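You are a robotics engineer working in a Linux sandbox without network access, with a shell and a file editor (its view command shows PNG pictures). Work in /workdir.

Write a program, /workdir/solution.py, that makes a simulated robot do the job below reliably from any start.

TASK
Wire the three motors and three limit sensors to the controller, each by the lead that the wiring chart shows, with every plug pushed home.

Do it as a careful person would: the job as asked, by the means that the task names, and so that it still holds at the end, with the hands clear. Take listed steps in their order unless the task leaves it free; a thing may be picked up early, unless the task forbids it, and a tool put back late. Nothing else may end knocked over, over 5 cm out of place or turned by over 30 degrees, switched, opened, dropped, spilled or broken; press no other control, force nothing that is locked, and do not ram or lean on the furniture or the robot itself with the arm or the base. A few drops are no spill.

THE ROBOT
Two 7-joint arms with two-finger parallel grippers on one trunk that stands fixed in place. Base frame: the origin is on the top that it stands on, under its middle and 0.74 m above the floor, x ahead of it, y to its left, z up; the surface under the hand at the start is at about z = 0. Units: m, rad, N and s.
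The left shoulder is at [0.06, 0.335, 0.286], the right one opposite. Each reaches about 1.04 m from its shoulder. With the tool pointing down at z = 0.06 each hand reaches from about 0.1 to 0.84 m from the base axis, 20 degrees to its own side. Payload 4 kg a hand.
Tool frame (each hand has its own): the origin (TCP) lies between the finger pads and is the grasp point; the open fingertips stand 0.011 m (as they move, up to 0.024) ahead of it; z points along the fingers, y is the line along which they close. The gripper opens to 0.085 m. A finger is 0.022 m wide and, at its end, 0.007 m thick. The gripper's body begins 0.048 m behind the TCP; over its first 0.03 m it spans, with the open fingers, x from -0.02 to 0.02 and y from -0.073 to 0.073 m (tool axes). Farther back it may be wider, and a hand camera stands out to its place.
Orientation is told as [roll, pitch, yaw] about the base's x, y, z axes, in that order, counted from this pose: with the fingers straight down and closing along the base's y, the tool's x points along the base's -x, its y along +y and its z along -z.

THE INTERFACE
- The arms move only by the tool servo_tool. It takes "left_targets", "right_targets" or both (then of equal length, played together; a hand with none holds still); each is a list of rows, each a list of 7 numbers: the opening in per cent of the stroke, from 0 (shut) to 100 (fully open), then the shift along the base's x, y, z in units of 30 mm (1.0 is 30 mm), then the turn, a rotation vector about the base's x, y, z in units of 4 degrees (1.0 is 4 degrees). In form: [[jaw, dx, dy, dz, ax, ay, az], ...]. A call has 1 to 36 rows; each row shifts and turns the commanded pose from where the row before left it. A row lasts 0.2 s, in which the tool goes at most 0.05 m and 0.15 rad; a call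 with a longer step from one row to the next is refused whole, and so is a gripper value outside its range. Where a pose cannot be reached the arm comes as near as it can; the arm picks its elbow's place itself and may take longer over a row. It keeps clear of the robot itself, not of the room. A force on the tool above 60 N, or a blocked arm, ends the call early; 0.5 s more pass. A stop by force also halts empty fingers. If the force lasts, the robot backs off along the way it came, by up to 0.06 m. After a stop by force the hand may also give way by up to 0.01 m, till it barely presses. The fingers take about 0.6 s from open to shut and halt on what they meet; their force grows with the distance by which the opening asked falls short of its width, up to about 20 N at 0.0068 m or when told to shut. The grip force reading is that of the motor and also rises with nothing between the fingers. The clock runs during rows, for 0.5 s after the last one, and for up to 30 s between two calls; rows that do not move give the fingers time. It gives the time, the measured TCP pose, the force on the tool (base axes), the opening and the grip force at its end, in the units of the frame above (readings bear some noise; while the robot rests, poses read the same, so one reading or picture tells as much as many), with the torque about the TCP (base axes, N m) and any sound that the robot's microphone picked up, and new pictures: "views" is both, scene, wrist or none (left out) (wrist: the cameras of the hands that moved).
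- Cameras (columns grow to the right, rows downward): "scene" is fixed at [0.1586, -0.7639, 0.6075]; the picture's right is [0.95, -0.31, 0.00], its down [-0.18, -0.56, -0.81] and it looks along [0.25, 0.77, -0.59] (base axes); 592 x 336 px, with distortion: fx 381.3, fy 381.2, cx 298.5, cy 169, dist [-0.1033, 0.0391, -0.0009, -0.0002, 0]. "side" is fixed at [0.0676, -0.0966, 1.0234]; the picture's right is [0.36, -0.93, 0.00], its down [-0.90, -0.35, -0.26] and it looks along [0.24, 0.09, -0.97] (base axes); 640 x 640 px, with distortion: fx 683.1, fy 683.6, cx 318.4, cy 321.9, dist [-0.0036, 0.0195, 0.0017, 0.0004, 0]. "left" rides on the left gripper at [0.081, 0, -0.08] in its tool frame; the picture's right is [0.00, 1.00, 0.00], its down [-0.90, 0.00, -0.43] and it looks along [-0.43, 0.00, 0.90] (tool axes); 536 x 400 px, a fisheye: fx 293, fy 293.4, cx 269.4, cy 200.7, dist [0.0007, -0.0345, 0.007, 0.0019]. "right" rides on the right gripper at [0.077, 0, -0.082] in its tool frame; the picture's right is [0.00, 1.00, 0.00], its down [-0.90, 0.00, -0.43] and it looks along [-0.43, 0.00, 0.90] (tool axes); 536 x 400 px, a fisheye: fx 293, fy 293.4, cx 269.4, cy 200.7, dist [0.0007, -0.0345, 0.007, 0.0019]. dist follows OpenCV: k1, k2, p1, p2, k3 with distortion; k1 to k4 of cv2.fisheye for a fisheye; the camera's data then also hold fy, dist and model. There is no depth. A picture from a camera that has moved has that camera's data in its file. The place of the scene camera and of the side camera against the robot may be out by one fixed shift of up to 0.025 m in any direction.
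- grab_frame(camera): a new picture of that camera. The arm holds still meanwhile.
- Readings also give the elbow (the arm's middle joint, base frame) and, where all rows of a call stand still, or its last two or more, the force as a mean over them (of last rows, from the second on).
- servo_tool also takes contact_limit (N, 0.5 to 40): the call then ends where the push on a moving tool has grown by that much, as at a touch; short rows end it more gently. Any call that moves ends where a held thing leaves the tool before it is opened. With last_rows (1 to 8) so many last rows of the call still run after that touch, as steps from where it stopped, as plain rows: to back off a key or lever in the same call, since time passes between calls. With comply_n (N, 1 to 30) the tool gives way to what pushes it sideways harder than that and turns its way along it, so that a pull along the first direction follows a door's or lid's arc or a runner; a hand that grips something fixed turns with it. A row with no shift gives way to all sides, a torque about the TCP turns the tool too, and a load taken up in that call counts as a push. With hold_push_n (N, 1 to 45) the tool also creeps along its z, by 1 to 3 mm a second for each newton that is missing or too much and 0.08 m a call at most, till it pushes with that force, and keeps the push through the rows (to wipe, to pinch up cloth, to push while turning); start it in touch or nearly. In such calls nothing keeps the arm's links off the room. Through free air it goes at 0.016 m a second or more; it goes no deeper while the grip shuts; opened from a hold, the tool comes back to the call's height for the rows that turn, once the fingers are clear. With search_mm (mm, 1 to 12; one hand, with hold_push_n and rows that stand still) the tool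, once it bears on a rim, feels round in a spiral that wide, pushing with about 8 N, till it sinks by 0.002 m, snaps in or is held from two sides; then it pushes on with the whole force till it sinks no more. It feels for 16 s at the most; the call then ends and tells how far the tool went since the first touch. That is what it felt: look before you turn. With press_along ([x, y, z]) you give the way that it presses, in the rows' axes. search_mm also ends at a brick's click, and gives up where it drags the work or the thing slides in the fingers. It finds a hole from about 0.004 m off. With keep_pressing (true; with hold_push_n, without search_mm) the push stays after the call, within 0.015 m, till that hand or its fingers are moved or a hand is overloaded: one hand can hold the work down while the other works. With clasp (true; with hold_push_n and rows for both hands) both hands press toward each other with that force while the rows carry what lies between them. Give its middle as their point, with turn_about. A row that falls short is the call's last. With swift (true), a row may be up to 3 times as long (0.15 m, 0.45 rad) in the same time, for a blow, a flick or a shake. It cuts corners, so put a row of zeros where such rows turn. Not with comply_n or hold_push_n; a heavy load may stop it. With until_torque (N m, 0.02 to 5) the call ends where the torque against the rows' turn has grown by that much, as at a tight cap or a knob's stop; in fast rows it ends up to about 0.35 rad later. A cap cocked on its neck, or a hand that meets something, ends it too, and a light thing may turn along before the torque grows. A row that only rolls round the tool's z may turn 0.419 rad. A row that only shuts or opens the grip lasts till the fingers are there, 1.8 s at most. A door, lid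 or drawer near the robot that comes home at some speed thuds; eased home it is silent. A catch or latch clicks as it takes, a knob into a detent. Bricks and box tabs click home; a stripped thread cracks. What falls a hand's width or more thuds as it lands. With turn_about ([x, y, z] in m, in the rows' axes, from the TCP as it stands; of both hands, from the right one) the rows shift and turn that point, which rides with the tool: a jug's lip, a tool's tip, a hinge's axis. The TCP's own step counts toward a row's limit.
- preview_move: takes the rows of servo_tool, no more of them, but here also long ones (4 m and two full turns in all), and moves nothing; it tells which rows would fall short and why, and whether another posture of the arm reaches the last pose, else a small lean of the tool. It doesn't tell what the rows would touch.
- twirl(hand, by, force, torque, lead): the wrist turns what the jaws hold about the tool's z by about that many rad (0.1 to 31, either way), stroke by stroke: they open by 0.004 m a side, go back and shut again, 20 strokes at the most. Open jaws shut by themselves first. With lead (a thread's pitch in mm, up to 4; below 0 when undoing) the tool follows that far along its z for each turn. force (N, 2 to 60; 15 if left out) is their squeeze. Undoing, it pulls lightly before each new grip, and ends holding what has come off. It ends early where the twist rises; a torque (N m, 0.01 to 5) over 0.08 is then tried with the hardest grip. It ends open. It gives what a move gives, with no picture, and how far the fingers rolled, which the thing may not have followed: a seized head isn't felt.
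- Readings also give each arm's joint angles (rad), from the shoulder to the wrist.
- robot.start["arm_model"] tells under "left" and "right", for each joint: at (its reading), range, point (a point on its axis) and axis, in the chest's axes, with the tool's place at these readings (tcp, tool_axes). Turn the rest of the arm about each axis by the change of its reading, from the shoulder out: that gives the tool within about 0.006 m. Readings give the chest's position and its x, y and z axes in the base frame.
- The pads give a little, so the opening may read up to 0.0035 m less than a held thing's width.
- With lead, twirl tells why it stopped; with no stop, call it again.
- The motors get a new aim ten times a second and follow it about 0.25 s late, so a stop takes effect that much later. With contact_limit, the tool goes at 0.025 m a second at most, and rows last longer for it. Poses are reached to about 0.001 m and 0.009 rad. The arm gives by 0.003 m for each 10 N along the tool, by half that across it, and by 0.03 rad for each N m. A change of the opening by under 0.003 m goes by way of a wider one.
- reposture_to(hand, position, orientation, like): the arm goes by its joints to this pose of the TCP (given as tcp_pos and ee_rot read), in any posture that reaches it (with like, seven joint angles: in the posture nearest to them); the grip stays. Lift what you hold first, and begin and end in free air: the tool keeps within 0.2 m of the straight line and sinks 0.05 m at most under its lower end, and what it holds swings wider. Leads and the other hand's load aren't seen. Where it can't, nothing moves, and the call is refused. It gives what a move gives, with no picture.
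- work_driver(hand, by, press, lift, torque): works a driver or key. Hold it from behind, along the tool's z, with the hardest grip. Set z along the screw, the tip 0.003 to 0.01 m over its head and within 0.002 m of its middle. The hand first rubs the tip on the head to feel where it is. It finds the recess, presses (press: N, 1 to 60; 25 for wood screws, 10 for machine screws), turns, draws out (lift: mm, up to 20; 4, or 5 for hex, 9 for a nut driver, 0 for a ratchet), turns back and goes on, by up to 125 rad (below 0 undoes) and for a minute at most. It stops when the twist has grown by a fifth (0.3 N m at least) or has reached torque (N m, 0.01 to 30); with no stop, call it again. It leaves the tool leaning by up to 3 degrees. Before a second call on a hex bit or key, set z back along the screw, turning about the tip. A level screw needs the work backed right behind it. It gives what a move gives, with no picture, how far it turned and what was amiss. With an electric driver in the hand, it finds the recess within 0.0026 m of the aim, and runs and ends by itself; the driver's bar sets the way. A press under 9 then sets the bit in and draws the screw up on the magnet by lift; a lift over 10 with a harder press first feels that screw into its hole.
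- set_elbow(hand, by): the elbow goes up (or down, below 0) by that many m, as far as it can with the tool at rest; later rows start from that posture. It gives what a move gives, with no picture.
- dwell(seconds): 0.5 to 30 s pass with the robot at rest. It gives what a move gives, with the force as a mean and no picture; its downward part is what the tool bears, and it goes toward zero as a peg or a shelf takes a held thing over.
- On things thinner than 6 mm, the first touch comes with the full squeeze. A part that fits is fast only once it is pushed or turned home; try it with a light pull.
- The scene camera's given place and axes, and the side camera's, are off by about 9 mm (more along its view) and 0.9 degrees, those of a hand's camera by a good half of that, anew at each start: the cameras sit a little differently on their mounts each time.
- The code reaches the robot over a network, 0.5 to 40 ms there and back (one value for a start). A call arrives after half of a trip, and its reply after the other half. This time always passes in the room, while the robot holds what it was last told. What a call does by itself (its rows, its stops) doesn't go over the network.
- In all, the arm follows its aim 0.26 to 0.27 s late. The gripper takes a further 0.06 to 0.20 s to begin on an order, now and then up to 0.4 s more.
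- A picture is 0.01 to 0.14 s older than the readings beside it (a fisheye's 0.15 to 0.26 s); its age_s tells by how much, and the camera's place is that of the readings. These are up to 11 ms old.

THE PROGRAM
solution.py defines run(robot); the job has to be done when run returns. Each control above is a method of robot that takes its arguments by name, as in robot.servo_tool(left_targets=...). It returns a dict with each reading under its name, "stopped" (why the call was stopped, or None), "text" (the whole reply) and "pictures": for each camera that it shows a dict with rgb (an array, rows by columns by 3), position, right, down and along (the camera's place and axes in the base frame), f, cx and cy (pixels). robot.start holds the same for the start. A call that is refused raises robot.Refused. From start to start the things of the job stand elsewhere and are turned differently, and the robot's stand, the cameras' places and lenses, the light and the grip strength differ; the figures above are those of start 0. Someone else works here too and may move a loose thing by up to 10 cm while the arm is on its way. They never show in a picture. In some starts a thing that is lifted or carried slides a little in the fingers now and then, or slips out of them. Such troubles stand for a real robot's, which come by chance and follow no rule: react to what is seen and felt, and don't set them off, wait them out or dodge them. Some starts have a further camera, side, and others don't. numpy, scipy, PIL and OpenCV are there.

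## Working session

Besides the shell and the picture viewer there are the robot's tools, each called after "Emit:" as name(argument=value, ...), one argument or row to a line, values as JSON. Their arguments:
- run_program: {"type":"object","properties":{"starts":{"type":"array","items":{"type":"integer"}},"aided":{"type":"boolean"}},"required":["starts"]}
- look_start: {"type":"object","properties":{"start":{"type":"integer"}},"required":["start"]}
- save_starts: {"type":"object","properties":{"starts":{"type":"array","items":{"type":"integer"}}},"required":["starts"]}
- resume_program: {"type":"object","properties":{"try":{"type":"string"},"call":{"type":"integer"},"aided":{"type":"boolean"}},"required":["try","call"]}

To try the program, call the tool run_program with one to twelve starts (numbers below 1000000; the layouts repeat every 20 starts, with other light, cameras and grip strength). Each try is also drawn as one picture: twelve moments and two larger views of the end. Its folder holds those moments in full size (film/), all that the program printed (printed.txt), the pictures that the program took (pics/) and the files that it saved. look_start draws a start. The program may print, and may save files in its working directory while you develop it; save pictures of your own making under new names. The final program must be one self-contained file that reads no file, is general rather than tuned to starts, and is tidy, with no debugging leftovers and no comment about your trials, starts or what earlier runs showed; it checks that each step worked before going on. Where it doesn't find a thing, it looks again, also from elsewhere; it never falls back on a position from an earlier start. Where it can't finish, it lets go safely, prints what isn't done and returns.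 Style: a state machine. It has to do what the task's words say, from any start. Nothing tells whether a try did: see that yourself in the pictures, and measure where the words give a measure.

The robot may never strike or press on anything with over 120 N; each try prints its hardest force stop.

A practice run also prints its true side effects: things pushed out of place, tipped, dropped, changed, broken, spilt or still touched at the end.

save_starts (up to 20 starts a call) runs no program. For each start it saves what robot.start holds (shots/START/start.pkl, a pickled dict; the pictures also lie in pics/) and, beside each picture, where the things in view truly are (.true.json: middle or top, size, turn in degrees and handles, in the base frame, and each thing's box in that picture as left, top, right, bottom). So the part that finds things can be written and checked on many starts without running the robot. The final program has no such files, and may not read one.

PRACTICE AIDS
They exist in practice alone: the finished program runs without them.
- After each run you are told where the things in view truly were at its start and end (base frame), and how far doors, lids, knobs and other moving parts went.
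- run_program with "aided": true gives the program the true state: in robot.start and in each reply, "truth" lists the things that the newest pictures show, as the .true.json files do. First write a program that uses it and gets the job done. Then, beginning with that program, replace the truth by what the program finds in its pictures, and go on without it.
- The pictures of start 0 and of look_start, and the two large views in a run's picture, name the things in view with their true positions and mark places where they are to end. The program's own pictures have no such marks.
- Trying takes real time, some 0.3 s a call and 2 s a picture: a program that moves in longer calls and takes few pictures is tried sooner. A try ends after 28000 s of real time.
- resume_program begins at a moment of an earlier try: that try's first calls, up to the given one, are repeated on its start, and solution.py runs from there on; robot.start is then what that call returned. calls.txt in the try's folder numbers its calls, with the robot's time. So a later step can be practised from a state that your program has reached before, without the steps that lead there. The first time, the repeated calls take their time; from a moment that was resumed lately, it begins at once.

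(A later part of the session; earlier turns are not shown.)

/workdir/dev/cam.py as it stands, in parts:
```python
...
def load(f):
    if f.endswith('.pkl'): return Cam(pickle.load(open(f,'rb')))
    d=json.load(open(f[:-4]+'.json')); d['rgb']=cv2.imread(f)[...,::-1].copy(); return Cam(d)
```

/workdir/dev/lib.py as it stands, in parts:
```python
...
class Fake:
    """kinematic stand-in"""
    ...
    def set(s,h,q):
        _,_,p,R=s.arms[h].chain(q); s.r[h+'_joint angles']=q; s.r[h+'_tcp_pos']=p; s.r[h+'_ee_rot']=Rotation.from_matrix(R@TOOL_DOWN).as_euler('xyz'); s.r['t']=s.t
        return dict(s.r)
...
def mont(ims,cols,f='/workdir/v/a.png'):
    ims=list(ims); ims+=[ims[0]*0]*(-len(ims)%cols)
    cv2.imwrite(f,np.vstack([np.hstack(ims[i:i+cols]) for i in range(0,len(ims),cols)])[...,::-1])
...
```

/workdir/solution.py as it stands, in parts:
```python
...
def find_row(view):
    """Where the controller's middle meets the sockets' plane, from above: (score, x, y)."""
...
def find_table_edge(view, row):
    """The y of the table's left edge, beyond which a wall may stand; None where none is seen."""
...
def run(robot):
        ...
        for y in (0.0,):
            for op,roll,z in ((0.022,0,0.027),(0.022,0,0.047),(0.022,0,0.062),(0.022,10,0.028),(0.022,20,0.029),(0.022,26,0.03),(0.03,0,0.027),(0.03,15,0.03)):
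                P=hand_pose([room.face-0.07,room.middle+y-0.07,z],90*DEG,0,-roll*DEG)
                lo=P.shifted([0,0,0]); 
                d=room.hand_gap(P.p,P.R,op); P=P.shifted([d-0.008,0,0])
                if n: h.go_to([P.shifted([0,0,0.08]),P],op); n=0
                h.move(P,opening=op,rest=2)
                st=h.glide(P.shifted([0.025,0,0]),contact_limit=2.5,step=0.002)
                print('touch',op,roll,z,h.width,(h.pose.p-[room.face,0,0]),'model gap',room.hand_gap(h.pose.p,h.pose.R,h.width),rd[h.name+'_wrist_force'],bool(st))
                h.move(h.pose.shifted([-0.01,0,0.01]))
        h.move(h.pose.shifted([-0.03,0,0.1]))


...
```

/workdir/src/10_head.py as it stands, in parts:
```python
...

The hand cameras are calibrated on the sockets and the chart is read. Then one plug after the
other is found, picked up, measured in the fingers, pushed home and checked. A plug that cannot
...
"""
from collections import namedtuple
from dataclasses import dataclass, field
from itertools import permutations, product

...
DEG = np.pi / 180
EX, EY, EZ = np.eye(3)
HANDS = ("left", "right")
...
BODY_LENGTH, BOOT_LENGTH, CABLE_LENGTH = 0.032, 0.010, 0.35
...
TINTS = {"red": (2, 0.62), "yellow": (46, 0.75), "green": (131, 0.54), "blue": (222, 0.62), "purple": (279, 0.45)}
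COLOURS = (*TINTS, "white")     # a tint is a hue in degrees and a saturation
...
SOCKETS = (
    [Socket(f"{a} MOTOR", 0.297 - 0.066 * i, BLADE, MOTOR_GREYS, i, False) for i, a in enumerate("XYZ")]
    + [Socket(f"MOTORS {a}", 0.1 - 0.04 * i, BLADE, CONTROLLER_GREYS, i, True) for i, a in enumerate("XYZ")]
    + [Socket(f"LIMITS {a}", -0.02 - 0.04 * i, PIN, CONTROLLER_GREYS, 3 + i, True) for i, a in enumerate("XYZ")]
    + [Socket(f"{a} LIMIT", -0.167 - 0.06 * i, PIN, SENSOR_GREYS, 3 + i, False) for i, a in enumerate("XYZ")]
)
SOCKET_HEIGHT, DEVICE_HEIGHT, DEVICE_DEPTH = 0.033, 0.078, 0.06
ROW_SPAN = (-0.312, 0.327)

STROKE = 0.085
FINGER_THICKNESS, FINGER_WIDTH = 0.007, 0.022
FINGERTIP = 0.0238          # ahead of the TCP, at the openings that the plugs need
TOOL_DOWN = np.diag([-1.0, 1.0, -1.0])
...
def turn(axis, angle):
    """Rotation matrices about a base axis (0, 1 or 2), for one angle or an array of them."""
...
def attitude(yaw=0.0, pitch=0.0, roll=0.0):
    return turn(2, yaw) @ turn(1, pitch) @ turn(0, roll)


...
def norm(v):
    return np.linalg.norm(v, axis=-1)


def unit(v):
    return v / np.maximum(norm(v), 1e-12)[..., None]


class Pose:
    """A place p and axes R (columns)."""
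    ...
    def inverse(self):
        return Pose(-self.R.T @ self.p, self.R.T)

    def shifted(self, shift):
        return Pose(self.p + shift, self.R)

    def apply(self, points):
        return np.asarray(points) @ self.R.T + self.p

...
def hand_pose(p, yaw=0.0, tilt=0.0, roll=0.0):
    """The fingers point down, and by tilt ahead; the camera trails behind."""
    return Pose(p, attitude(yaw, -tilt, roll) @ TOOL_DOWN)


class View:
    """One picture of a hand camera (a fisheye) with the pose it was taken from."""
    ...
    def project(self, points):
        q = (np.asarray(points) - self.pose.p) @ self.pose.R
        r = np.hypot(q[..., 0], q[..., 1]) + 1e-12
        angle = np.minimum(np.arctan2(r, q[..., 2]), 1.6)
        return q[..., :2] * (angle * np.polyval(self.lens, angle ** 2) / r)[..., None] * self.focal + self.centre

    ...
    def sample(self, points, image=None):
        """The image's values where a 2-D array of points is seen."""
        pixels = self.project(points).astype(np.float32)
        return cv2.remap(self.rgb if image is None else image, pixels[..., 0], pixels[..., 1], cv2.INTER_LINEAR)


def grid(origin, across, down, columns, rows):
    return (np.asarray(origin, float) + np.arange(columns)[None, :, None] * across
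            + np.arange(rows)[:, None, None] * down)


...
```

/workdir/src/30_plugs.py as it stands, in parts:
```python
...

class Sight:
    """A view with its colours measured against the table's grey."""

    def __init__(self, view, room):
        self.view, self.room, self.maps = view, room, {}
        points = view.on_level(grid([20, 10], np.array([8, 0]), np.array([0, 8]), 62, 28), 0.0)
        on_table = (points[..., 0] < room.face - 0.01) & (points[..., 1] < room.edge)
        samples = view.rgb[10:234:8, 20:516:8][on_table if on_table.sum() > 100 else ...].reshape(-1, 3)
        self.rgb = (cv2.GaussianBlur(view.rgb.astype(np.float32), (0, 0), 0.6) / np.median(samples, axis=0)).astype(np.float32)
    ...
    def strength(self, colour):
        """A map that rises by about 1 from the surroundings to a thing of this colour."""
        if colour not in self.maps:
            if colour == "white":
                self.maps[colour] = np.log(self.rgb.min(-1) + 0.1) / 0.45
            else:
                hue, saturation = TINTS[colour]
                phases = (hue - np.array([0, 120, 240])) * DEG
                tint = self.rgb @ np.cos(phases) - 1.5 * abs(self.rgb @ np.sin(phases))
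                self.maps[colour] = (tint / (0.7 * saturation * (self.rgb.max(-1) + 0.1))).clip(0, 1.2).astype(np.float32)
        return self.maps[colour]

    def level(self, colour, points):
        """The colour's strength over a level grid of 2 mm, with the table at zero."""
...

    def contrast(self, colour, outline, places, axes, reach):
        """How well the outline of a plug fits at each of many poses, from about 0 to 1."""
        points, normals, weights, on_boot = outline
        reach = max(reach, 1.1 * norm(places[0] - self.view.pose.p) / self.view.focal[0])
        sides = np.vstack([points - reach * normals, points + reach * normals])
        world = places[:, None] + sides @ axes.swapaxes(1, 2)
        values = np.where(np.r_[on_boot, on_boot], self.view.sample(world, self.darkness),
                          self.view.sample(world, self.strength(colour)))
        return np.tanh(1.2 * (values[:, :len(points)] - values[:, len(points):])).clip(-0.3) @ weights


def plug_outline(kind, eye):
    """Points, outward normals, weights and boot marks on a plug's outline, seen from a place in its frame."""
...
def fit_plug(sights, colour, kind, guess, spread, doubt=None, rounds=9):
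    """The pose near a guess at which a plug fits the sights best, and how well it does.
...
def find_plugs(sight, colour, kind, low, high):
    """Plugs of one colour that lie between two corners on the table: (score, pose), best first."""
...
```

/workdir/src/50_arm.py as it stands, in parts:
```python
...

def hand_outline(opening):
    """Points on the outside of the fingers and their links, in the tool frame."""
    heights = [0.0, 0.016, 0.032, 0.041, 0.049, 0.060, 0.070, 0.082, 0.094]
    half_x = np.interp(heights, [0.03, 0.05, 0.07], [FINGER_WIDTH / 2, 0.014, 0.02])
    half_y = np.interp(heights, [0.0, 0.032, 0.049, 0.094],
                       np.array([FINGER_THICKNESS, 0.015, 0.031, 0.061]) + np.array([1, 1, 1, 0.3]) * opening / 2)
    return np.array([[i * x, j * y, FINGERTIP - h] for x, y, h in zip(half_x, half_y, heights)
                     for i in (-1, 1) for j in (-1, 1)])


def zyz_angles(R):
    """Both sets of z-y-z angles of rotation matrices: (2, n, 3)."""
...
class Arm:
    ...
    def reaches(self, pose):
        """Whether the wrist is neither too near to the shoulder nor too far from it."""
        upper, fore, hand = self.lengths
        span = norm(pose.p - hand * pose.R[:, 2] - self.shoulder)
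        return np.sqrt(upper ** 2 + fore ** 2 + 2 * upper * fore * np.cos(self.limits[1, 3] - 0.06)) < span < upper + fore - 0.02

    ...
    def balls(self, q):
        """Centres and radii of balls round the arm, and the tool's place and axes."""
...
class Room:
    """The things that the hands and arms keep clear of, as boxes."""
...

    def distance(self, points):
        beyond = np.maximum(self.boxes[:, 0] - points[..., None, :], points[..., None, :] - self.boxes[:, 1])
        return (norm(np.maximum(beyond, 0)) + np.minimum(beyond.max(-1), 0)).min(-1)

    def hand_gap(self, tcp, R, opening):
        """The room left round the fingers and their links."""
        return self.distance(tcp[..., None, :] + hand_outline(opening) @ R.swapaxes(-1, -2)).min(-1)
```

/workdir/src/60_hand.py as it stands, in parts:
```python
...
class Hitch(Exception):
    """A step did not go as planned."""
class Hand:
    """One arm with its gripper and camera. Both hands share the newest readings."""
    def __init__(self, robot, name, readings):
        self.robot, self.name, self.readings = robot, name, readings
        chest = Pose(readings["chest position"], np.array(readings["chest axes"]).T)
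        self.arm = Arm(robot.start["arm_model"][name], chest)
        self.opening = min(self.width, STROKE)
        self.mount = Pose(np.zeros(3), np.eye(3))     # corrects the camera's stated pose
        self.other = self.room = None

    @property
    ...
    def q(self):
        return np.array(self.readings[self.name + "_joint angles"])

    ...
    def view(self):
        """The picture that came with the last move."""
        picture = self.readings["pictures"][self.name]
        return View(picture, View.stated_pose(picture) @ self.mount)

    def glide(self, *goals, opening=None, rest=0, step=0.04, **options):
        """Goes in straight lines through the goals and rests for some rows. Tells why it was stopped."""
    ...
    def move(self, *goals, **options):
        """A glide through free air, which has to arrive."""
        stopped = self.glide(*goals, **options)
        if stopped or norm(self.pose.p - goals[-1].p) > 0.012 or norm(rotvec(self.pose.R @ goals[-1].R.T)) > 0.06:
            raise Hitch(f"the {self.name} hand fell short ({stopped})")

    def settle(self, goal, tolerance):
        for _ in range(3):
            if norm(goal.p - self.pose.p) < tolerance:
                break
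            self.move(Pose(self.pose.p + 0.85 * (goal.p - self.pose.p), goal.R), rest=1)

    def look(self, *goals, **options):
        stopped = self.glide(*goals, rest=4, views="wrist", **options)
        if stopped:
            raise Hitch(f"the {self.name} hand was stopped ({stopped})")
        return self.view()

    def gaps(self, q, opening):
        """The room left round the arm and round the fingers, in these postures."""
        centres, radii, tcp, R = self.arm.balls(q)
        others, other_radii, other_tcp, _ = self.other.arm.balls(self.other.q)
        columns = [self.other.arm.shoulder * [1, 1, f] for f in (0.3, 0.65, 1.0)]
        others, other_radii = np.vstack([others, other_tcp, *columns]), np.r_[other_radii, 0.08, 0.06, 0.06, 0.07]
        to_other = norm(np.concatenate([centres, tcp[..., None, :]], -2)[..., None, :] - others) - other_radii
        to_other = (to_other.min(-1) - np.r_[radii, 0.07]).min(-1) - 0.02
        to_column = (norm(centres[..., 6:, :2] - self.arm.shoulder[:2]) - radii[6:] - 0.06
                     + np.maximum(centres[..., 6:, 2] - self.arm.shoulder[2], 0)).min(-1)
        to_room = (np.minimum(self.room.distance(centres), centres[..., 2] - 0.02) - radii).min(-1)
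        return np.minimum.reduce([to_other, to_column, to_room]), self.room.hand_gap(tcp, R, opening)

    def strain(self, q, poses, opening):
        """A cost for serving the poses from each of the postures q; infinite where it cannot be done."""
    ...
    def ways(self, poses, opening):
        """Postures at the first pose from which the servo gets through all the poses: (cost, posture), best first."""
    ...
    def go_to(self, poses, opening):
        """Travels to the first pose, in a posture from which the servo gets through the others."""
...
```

View /workdir/v/a.png

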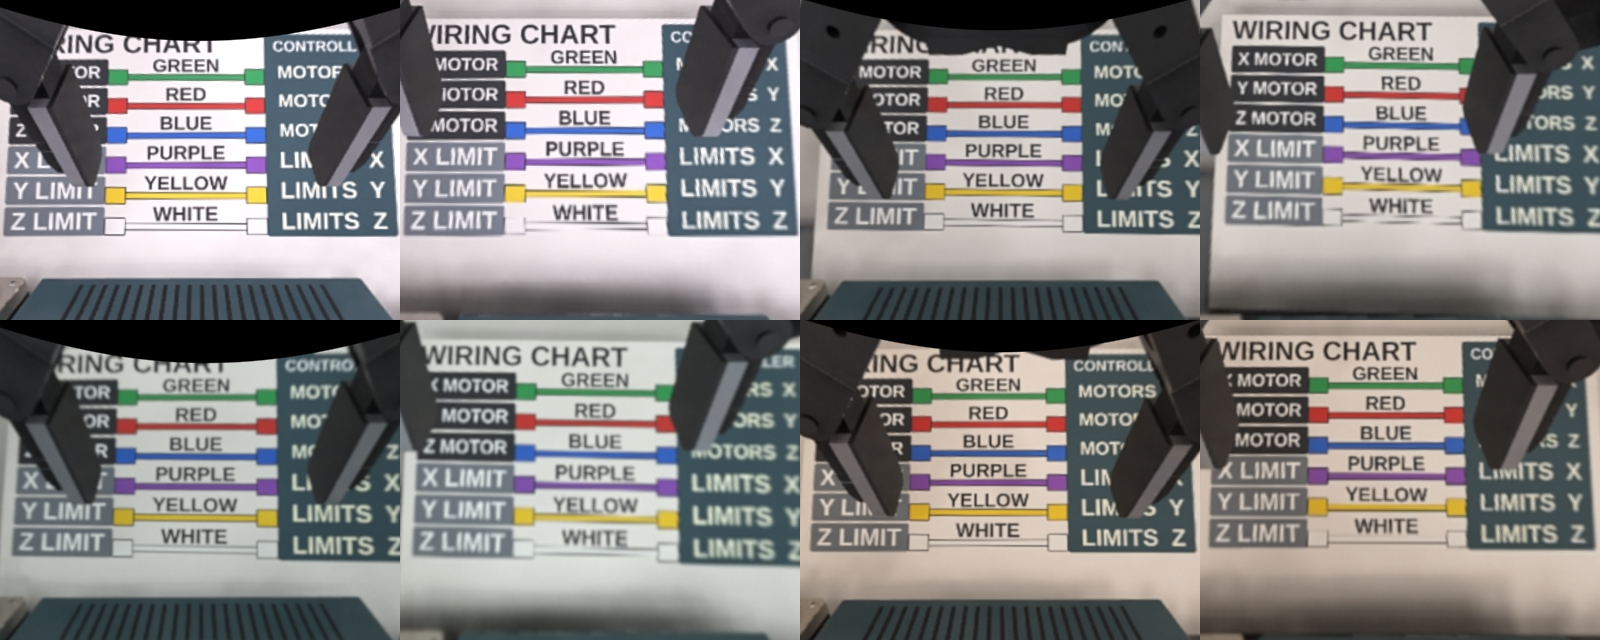

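```bash
cd /workdir; python3 - <<'E'
import re
def sub(f,a,b):
    s=open(f).read(); assert a in s,(f,a); open(f,'w').write(s.replace(a,b))
sub('src/30_plugs.py','''class Sight:''','''def tint_strength(rgb, colour):
    """About 1 where white-balanced values have this colour, else 0."""
    hue, saturation = TINTS[colour]
    phases = (hue - np.array([0, 120, 240])) * DEG
    tint = rgb @ np.cos(phases) - 1.5 * abs(rgb @ np.sin(phases))
    return (tint / (0.7 * saturation * (rgb.max(-1) + 0.1))).clip(0, 1.2).astype(np.float32)


def read_chart(view, room):
    """The colours of the chart's six lines from the top down; None where they are not clear."""
    pitch, up = 30, np.array([np.sin(CHART_LEAN), 0, np.cos(CHART_LEAN)])
    corner = np.array([room.face + CHART_FOOT, room.middle + 0.04, 0]) + (CHART_TOP_LINE + 0.0005 * pitch) * up
    rgb = view.sample(grid(corner, -0.002 * EY, -0.001 * up, 25, 6 * pitch)).mean(1)
    rgb /= np.percentile(rgb, 80, axis=0)
    tints = np.array([tint_strength(rgb, colour) for colour in TINTS]).reshape(len(TINTS), 6, pitch)
    line = tints.sum((0, 1)).argmax()
    scores = tints[..., max(line - 4, 0):line + 5].max(-1)
    scores = np.vstack([scores, 1 - scores.max(0)])
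    order = scores.argmax(0)
    return [COLOURS[i] for i in order] if len(set(order)) == 6 and scores.max(0).min() > 0.55 else None


class Sight:''')
sub('src/30_plugs.py','''            if colour == "white":
                self.maps[colour] = np.log(self.rgb.min(-1) + 0.1) / 0.45
            else:
                hue, saturation = TINTS[colour]
                phases = (hue - np.array([0, 120, 240])) * DEG
                tint = self.rgb @ np.cos(phases) - 1.5 * abs(self.rgb @ np.sin(phases))
                self.maps[colour] = (tint / (0.7 * saturation * (self.rgb.max(-1) + 0.1))).clip(0, 1.2).astype(np.float32)
''','''            self.maps[colour] = (tint_strength(self.rgb, colour) if colour in TINTS
                                 else np.log(self.rgb.min(-1) + 0.1) / 0.45)
''')
sub('src/10_head.py','''ROW_SPAN = (-0.312, 0.327)
''','''ROW_SPAN = (-0.312, 0.327)
CHART_FOOT, CHART_LEAN, CHART_TOP_LINE = 0.083, 30 * DEG, 0.26     # behind the sockets; up along the board
''')
sub('src/50_arm.py',open('src/50_arm.py').read().split('def hand_outline')[1].split('def zyz')[0],'''(opening):
    """Points on the fingers and their links, in the tool frame."""
    heights, known = [0.0, 0.016, 0.032, 0.039, 0.046, 0.054, 0.062, 0.072, 0.083, 0.094], [0, 0.032, 0.046, 0.072, 0.094]
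    half_x = np.interp(heights, [0.03, 0.05, 0.07], [FINGER_WIDTH / 2, 0.014, 0.02])
    half_y = np.interp(heights, known, np.array([FINGER_THICKNESS, 0.015, 0.032, 0.057, 0.064])
                       + np.array([1, 1, 1, 0.15, 0.15]) * opening / 2)
    return np.array([[i * x, j * y, FINGERTIP - h] for x, y, h in zip(half_x, half_y, heights)
                     for i in (-1, 0, 1) for j in (-1, 0, 1)])


''')
E
cd dev; cat > t9.py <<'E'
from lib import *
out=pickle.load(open('chart.pkl','rb')); ims=[]
for s,(row,V) in out.items():
    V=[View(p,Pose(a,b)) for p,a,b in V]; room=Room(row[0],row[1],row[1]+.46)
    for v in V[:2]:
        up = np.array([np.sin(CHART_LEAN), 0, np.cos(CHART_LEAN)])
        corner = np.array([room.face + CHART_FOOT, room.middle + 0.04, 0]) + 0.3 * up
        rgb = v.sample(grid(corner, -0.002 * EY, -0.001 * up, 25, 230)).mean(1); rgb /= np.percentile(rgb, 80, axis=0)
        print(s,[(300-tint_strength(rgb,c).argmax().item(),round(tint_strength(rgb,c).max().item(),2)) for c in TINTS],read_chart(v,room))
E
python3 t9.py
```

```text
0 [(223, 1.2), (127, 0.85), (254, 0.8), (191, 1.2), (159, 0.96)] ['green', 'red', 'blue', 'purple', 'yellow', 'white']
0 [(222, 1.2), (126, 0.78), (252, 0.84), (189, 1.2), (158, 0.92)] ['green', 'red', 'blue', 'purple', 'yellow', 'white']
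7 [(224, 1.2), (131, 0.98), (253, 0.84), (192, 1.2), (161, 0.94)] ['green', 'red', 'blue', 'purple', 'yellow', 'white']
7 [(226, 1.2), (133, 0.89), (256, 0.9), (194, 1.19), (163, 0.91)] ['green', 'red', 'blue', 'purple', 'yellow', 'white']
8 [(222, 1.2), (126, 0.99), (254, 0.82), (190, 1.2), (158, 0.87)] ['green', 'red', 'blue', 'purple', 'yellow', 'white']
8 [(218, 1.2), (122, 0.87), (250, 0.86), (186, 1.09), (154, 0.75)] None
13 [(225, 1.2), (131, 1.0), (254, 0.92), (193, 1.2), (162, 0.99)] ['green', 'red', 'blue', 'purple', 'yellow', 'white']
13 [(226, 1.2), (133, 0.91), (256, 0.95), (194, 1.2), (163, 0.96)] ['green', 'red', 'blue', 'purple', 'yellow', 'white']
```

```bash
cd /workdir; python3 - <<'E'
def sub(f,a,b):
    s=open(f).read(); assert a in s,(f,a); open(f,'w').write(s.replace(a,b))
sub('src/10_head.py','''CHART_FOOT, CHART_LEAN, CHART_TOP_LINE = 0.083, 30 * DEG, 0.26     # behind the sockets; up along the board
''','''CHART_FOOT, CHART_LEAN = 0.083, 30 * DEG        # the chart's board stands behind the devices
CHART_TOP_LINE, CHART_PITCH = 0.253, 0.0315     # measured up along the board
''')
sub('src/30_plugs.py','''    pitch, up = 30, np.array([np.sin(CHART_LEAN), 0, np.cos(CHART_LEAN)])
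    corner = np.array([room.face + CHART_FOOT, room.middle + 0.04, 0]) + (CHART_TOP_LINE + 0.0005 * pitch) * up
    rgb = view.sample(grid(corner, -0.002 * EY, -0.001 * up, 25, 6 * pitch)).mean(1)
    rgb /= np.percentile(rgb, 80, axis=0)
    tints = np.array([tint_strength(rgb, colour) for colour in TINTS]).reshape(len(TINTS), 6, pitch)
''','''    rows, up = 30, np.array([np.sin(CHART_LEAN), 0, np.cos(CHART_LEAN)])
    corner = np.array([room.face + CHART_FOOT, room.middle + 0.04, 0]) + (CHART_TOP_LINE + CHART_PITCH / 2) * up
    rgb = view.sample(grid(corner, -0.002 * EY, -CHART_PITCH / rows * up, 25, 6 * rows)).mean(1)
    rgb /= np.percentile(rgb, 80, axis=0)
    tints = np.array([tint_strength(rgb, colour) for colour in TINTS]).reshape(len(TINTS), 6, rows)
''')
E
cd dev; python3 t9.py | cut -c 70-; cat > t10.py <<'E'
from lib import *
# clutter maps in surveys and close looks
out=pickle.load(open('chart.pkl','rb')); ims=[]
for s,(row,V) in out.items():
    V=[View(p,Pose(a,b)) for p,a,b in V]; room=Room(row[0],row[1],row[1]+.46)
    S=Sight(V[2],room); P=grid([room.face+0.02,room.middle+0.46,0.003],-0.002*EY,-0.002*EX,460,200)
    t=time.time(); L=np.array([S.level(c,P) for c in COLOURS]); print(time.time()-t)
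    ims+=[V[2].sample(P),np.repeat((L.max(0).clip(0,1)*255).astype(np.uint8)[...,None],3,-1)]
mont([cv2.resize(i,None,fx=2,fy=2) for i in ims],2)
E
python3 t10.py
```

```text
een', 'red', 'blue', 'purple', 'yellow', 'white']
reen', 'red', 'blue', 'purple', 'yellow', 'white']
reen', 'red', 'blue', 'purple', 'yellow', 'white']
reen', 'red', 'blue', 'purple', 'yellow', 'white']
reen', 'red', 'blue', 'purple', 'yellow', 'white']
green', 'red', 'blue', 'purple', 'yellow', 'white']
reen', 'red', 'blue', 'purple', 'yellow', 'white']
green', 'red', 'blue', 'purple', 'yellow', 'white']
0.20542263984680176
0.19771218299865723
0.21094369888305664
0.21444988250732422
```

View /workdir/v/a.png

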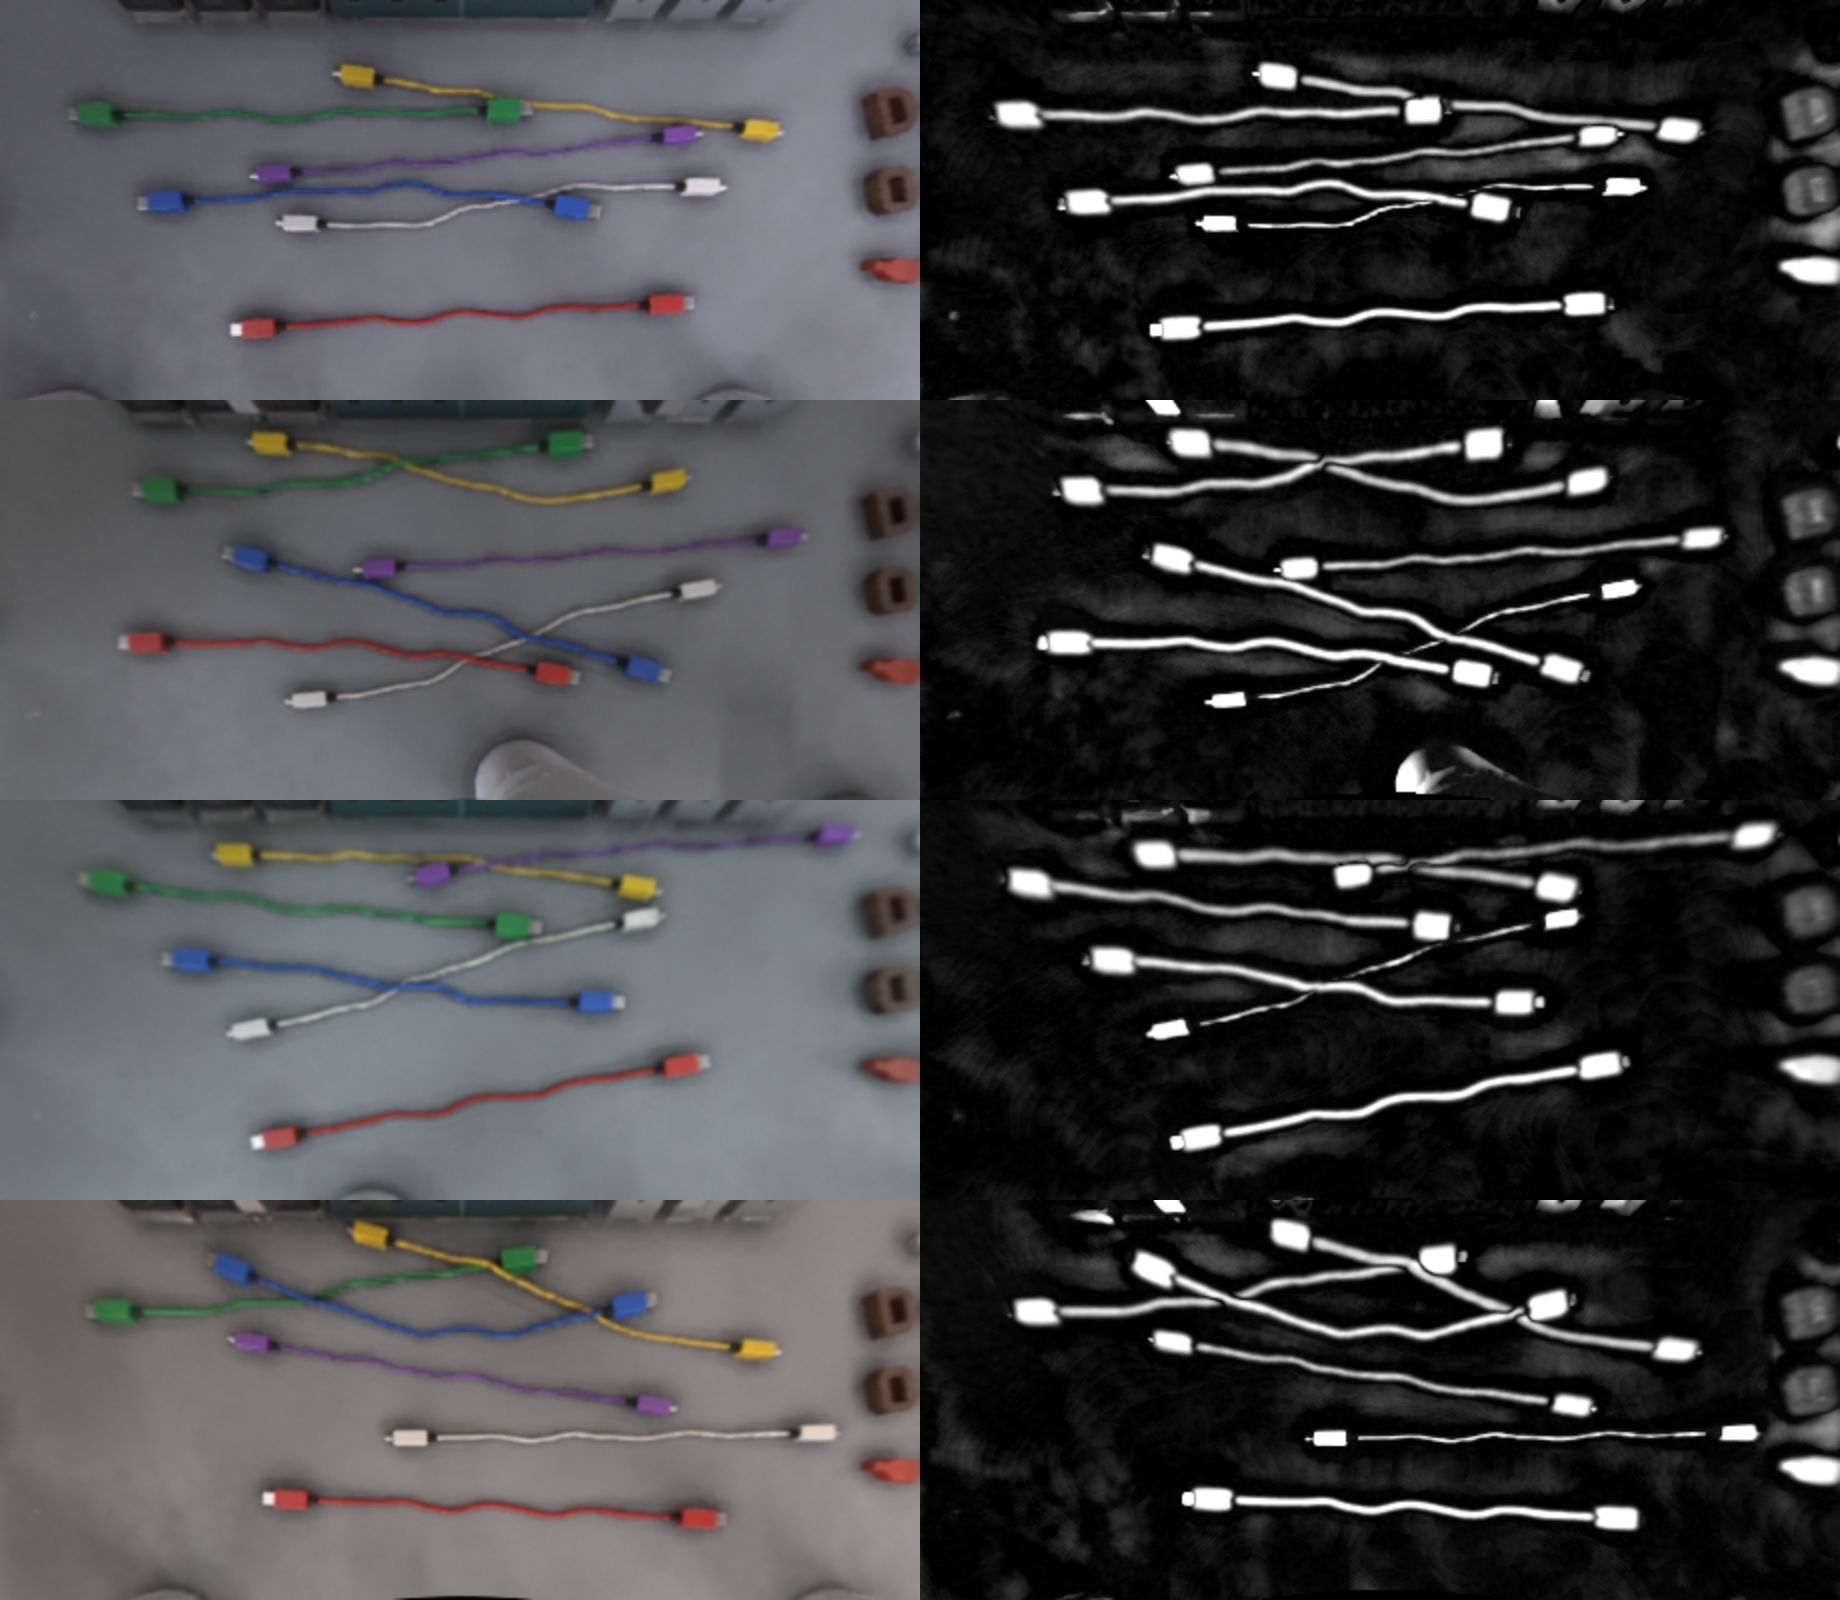

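```bash
cd /workdir; cat >> src/30_plugs.py <<'E'


def find_cable(sight, colour, low, high):
    """Straight stretches of a cable with room beside them, between two corners on the table."""
    step = 0.002
    columns, rows = ((np.array(high) - low) / step + 1).astype(int)
    points = grid([*low, 0.003], step * EX, step * EY, columns, rows)
    own, clutter = sight.level(colour, points).clip(0, 1), sight.clutter(points)
    y, x = np.mgrid[-10:11, -10:11] * step
    angles, scores = np.arange(0, 180, 10) * DEG, []
    for angle in angles:
        along, across = abs(x * np.cos(angle) + y * np.sin(angle)), abs(y * np.cos(angle) - x * np.sin(angle))
        line = (along < 0.016) * np.maximum(1 - across / step, 0)
        sides = (along < 0.014) & (across > 0.0065) & (across < 0.015)
        scores.append(cv2.filter2D(own, -1, line / line.sum()) - 3 * cv2.filter2D(clutter, -1, sides / sides.sum()))
    best = np.max(scores, axis=0)
    peaks = np.argwhere((best == cv2.dilate(best, np.ones((7, 7)))) & (best > 0.3))
    return [Pose(points[row, column], turn(2, angles[np.argmax([score[row, column] for score in scores])]))
            for row, column in peaks]
E
python3 - <<'E'
def sub(f,a,b):
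    s=open(f).read(); assert a in s,(f,a); open(f,'w').write(s.replace(a,b))
sub('src/30_plugs.py','''    def contrast(self''','''    def clutter(self, points, colours=COLOURS):
        """1 where leads lie on a level grid of 2 mm, else 0."""
        return (np.max([self.level(colour, points) for colour in colours], axis=0) > 0.45).astype(np.float32)

    def contrast(self''')
sub('src/50_arm.py','''    def distance(self, points):
        beyond = np.maximum(self.boxes[:, 0] - points[..., None, :], points[..., None, :] - self.boxes[:, 1])
''','''        self.filled = set()     # the sockets with a plug in them

    def distance(self, points):
        plugs = [[[self.face - 0.045, self.middle + s.offset - 0.009, -1], [self.face, self.middle + s.offset + 0.009, 0.041]]
                 for s in self.filled]
        boxes = np.concatenate([self.boxes, np.reshape(plugs, (-1, 2, 3))])
        beyond = np.maximum(boxes[:, 0] - points[..., None, :], points[..., None, :] - boxes[:, 1])
''')
sub('src/50_arm.py','''        ])

        self.filled''','''        ])
        self.filled''')
sub('src/60_hand.py','''        self.other = self.room = None
''','''        self.parked = self.q                          # its posture while the other hand works
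        self.other = self.room = None
''')
sub('src/60_hand.py','self.other.arm.balls(self.other.q)','self.other.arm.balls(self.other.parked)')
E
cat > src/70_plan.py <<'E'
# ---------------------------------------------------------------- planning

Plug = namedtuple("Plug", "colour kind pose")
Grasp = namedtuple("Grasp", "cost pose opening")
Plan = namedtuple("Plan", "cost hand grasp")
FAR_HOVER, NEAR_HOVER = 0.075, 0.025     # back along the tool from a grasp
CARRY_HEIGHT = 0.06


def backed(pose, distance):
    return pose.shifted(-distance * pose.R[:, 2])


def lowest_point(pose, opening):
    return pose.apply(hand_outline(opening))[:, 2].min()


def laid(plug):
    """The plug's pose with its sides upright, and flat on the table unless it is clearly propped up."""
    p, pitch = plug.pose.p, -np.arcsin(plug.pose.R[2, 0])
    if p[2] < plug.kind.height / 2 + 0.003 and abs(pitch) < 4 * DEG:
        p, pitch = [p[0], p[1], plug.kind.height / 2], 0.0
    return Pose(p, attitude(plug.pose.yaw, pitch))


class Surroundings:
    """What lies on and beside a plug, on a level grid in the plug's own axes."""

    def __init__(self, sight, plug):
        self.kind, pose = plug.kind, laid(plug)
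        local = grid([-0.05, -0.05, 0], 0.002 * EX, 0.002 * EY, 51, 51)
        self.x, self.y = local[..., 0], abs(local[..., 1])
        ground = Pose([*pose.p[:2], 0.004], turn(2, pose.yaw)).apply(local)
        foreign = sight.clutter(ground, [colour for colour in COLOURS if colour != plug.colour])
        foreign = cv2.morphologyEx(foreign, cv2.MORPH_OPEN, np.ones((2, 1)))
        self.cables = np.where(self.y > plug.kind.width / 2 + 0.008, sight.clutter(ground), foreign)
        self.plugs = cv2.morphologyEx(self.cables, cv2.MORPH_OPEN, cv2.getStructuringElement(cv2.MORPH_ELLIPSE, (7, 7)))
        on_top = (abs(self.x) < BODY_LENGTH / 2 - 0.002) & (self.y < plug.kind.width / 2 - 0.002)
        self.cover = on_top & (sight.level(plug.colour, pose.apply(local + plug.kind.height / 2 * EZ)) < 0.3)

    def under_fingers(self, along, opening):
        """The shares of the fingers' way that are taken by cables, by other plugs, and by things on the plug."""
        band = abs(self.x - along) < FINGER_WIDTH / 2 + 0.002
        beside = band & (self.y > self.kind.width / 2) & (self.y < opening / 2 + FINGER_THICKNESS + 0.002)
        return self.cables[beside].mean(), self.plugs[beside].mean(), self.cover[band & (self.y < 0.005)].mean()


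def grasps(plug, surroundings, room):
    """Ways to set the fingers round a plug, best first. Near the devices the hand has to lean away."""
    pose, kind, found = laid(plug), plug.kind, []
    for along, spare in product((-0.002, -0.008, 0.003), (0.012, 0.007)):
        opening = kind.width + spare
        cables, plugs, cover = surroundings.under_fingers(along, opening)
        hindrance = 4 * cables + 40 * plugs + 30 * cover + 150 * abs(along + 0.002) + (spare < 0.01)
        floor = max(0.0065 if cables > 0.02 else 0.0015, pose.p[2] - kind.height / 2)
        for tilt, roll in product((5, 11, 22, 32), (0, -8, 8, -15, 15, -21, 21, -26, 26)):
            hand = pose @ Pose(along * EX, turn(0, roll * DEG) @ turn(1, -tilt * DEG) @ TOOL_DOWN)
            hand = backed(hand, (floor - lowest_point(hand, opening)) / -hand.R[2, 2])
            bite = kind.height / 2 - pose.inverse().apply(hand.apply(FINGERTIP * EZ))[2]
            gap = room.hand_gap(hand.p, hand.R, opening)
            if gap > 0.0015 and bite > 0.0025:
                cost = (hindrance + 0.12 * abs(roll) + 0.05 * abs(tilt - 11) + 500 * max(0.009 - bite, 0)
                        + 500 * max(0.004 - gap, 0))
                found.append(Grasp(cost, hand, opening))
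    return sorted(found, key=lambda grasp: grasp.cost)


def carry_path(start, goal, anchor, face):
    """The poses of a plug on its way to above a goal: up, clear of the devices, and slackening its lead."""
    lifted = np.r_[start.p[:2], CARRY_HEIGHT]
    if anchor is not None:
        lifted += 0.03 * unit((anchor.p - start.p) * [1, 1, 0])
    above = np.r_[goal.p[:2], CARRY_HEIGHT]
    clear = np.array([face - 0.075, np.inf, np.inf])
    return [start.shifted(0.025 * EZ), Pose(np.minimum(lifted, clear), start.R),
            Pose(np.minimum(above, clear), goal.R), Pose(above, goal.R)]


def first_feasible(hands, options, route):
    """The cheapest of the grasps whose route of poses one of the hands can serve, as a plan; or None."""
    plans = []
    for extra, hand in zip((0.0, 1.5), hands):
        tries = 0
        for grasp in options:
            if tries == 8 or (plans and grasp.cost + extra > plans[0].cost):
                break
            poses = route(grasp)
            if poses and all(hand.arm.reaches(pose) for pose in poses):
                tries += 1
                if hand.ways(poses, grasp.opening):
                    plans.insert(0, Plan(grasp.cost + extra, hand, grasp))
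                    break
    return plans[0] if plans else None


def free_spots(sight, room):
    """Places in the open in front of the devices, and the share of the table round each that leads cover."""
    points = grid([room.face - 0.28, room.middle - 0.32, 0.003], 0.002 * EX, 0.002 * EY, 101, 341)
    cover = cv2.blur(sight.clutter(points), (31, 31))
    return points[::10, ::10].reshape(-1, 3), cover[::10, ::10].ravel()
E
cat > src/80_job.py <<'E'
# ---------------------------------------------------------------- the state machine

class State(Enum):
    (FIND_DEVICES, CALIBRATE, READ_CHART, SURVEY, CHOOSE, APPROACH, GRASP, CARRY, INSERT, RELEASE,
     PUT_DOWN, TUG, VERIFY, PUSH_HOME, RECOVER, PARK, DONE) = range(17)


class Wiring:
    """Each state is a method of the same name, which returns the next state or raises a Hitch."""
    MOST_FAILURES = 9       # for one lead
    MOST_HITCHES = 60

    def __init__(self, robot):
        self.readings = dict(robot.start)
        self.left, self.right = (Hand(robot, name, self.readings) for name in HANDS)
        self.left.other, self.right.other = self.right, self.left
        self.hand = self.right          # the one at work; the other one is parked
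        self.room = self.row = self.chart = None
        self.sight, self.loose = None, []       # from the last survey
        self.plug = self.socket = self.taking = self.grip = None
        self.failures, self.troubles, self.hitches = Counter(), [], 0
        self.checked = set()

    def run(self):
        state = State.FIND_DEVICES
        while state is not State.DONE:
            try:
                dbg("STATE", state.name)  #DEV
                state = getattr(self, state.name.lower())()
            except Hitch as hitch:
                print(f"{state.name}: {hitch}")
                self.hitches += 1
                if state is State.PARK:
                    state = State.DONE
                elif self.chart is None or self.hitches > self.MOST_HITCHES:
                    state = State.PARK
                else:
                    state = State.SURVEY if state is State.RECOVER else State.RECOVER
        missing = [socket.name for socket in SOCKETS if socket not in self.checked]
        print(f"Not done: no plug is known to be home in {', '.join(missing)}." if missing else "All twelve plugs are home.")

    # ---- what the states share

    def set_room(self, room):
        self.room = self.left.room = self.right.room = room

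    def seat(self, socket):
        """The pose of a plug that is home in a socket."""
        return self.row @ Pose([-BODY_LENGTH / 2, socket.offset, 0], np.eye(3))

    def sockets_of(self, colour):
        return [socket for socket in SOCKETS if self.chart[socket.line] == colour]

    def open_sockets(self, colour):
        return [socket for socket in self.sockets_of(colour) if socket not in self.room.filled]

    def anchor(self, colour):
        """The pose of the lead's plug that is already home, if there is one."""
        return next((self.seat(socket) for socket in self.sockets_of(colour) if socket in self.room.filled), None)

    def use(self, hand):
        if hand is not self.hand:
            self.hand.park()
            self.hand = hand
        return hand

    def look_from(self, *poses, opening=STROKE / 3):
        """A view from the first of these poses that a hand can reach, or None."""
        for hand, pose in product((self.hand, self.hand.other), poses):
            if hand.ways([pose], opening):
                self.use(hand).go_to([pose], opening)
                return hand.look()
        return None

    def fail(self, reason):
        """Notes where the plug in work gave trouble, and ends the step."""
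        self.failures[self.plug.colour] += 1
        self.troubles.append(self.plug)
        raise Hitch(f"{self.plug.colour} plug: {reason}")

    def troubles_with(self, plug):
        return sum(other.colour == plug.colour and norm(other.pose.p - plug.pose.p) < 0.02 for other in self.troubles)

    def route(self, plug, socket, grasp):
        """The hand's poses from above a plug till it is home; None where the hand would not fit in."""
        start, seat = laid(plug), self.seat(socket)
        hold = start.inverse() @ grasp.pose
        hold = Pose(np.zeros(3), turn(0, -np.arctan2(hold.R[2, 1], hold.R[1, 1]))) @ hold
        home = seat @ hold
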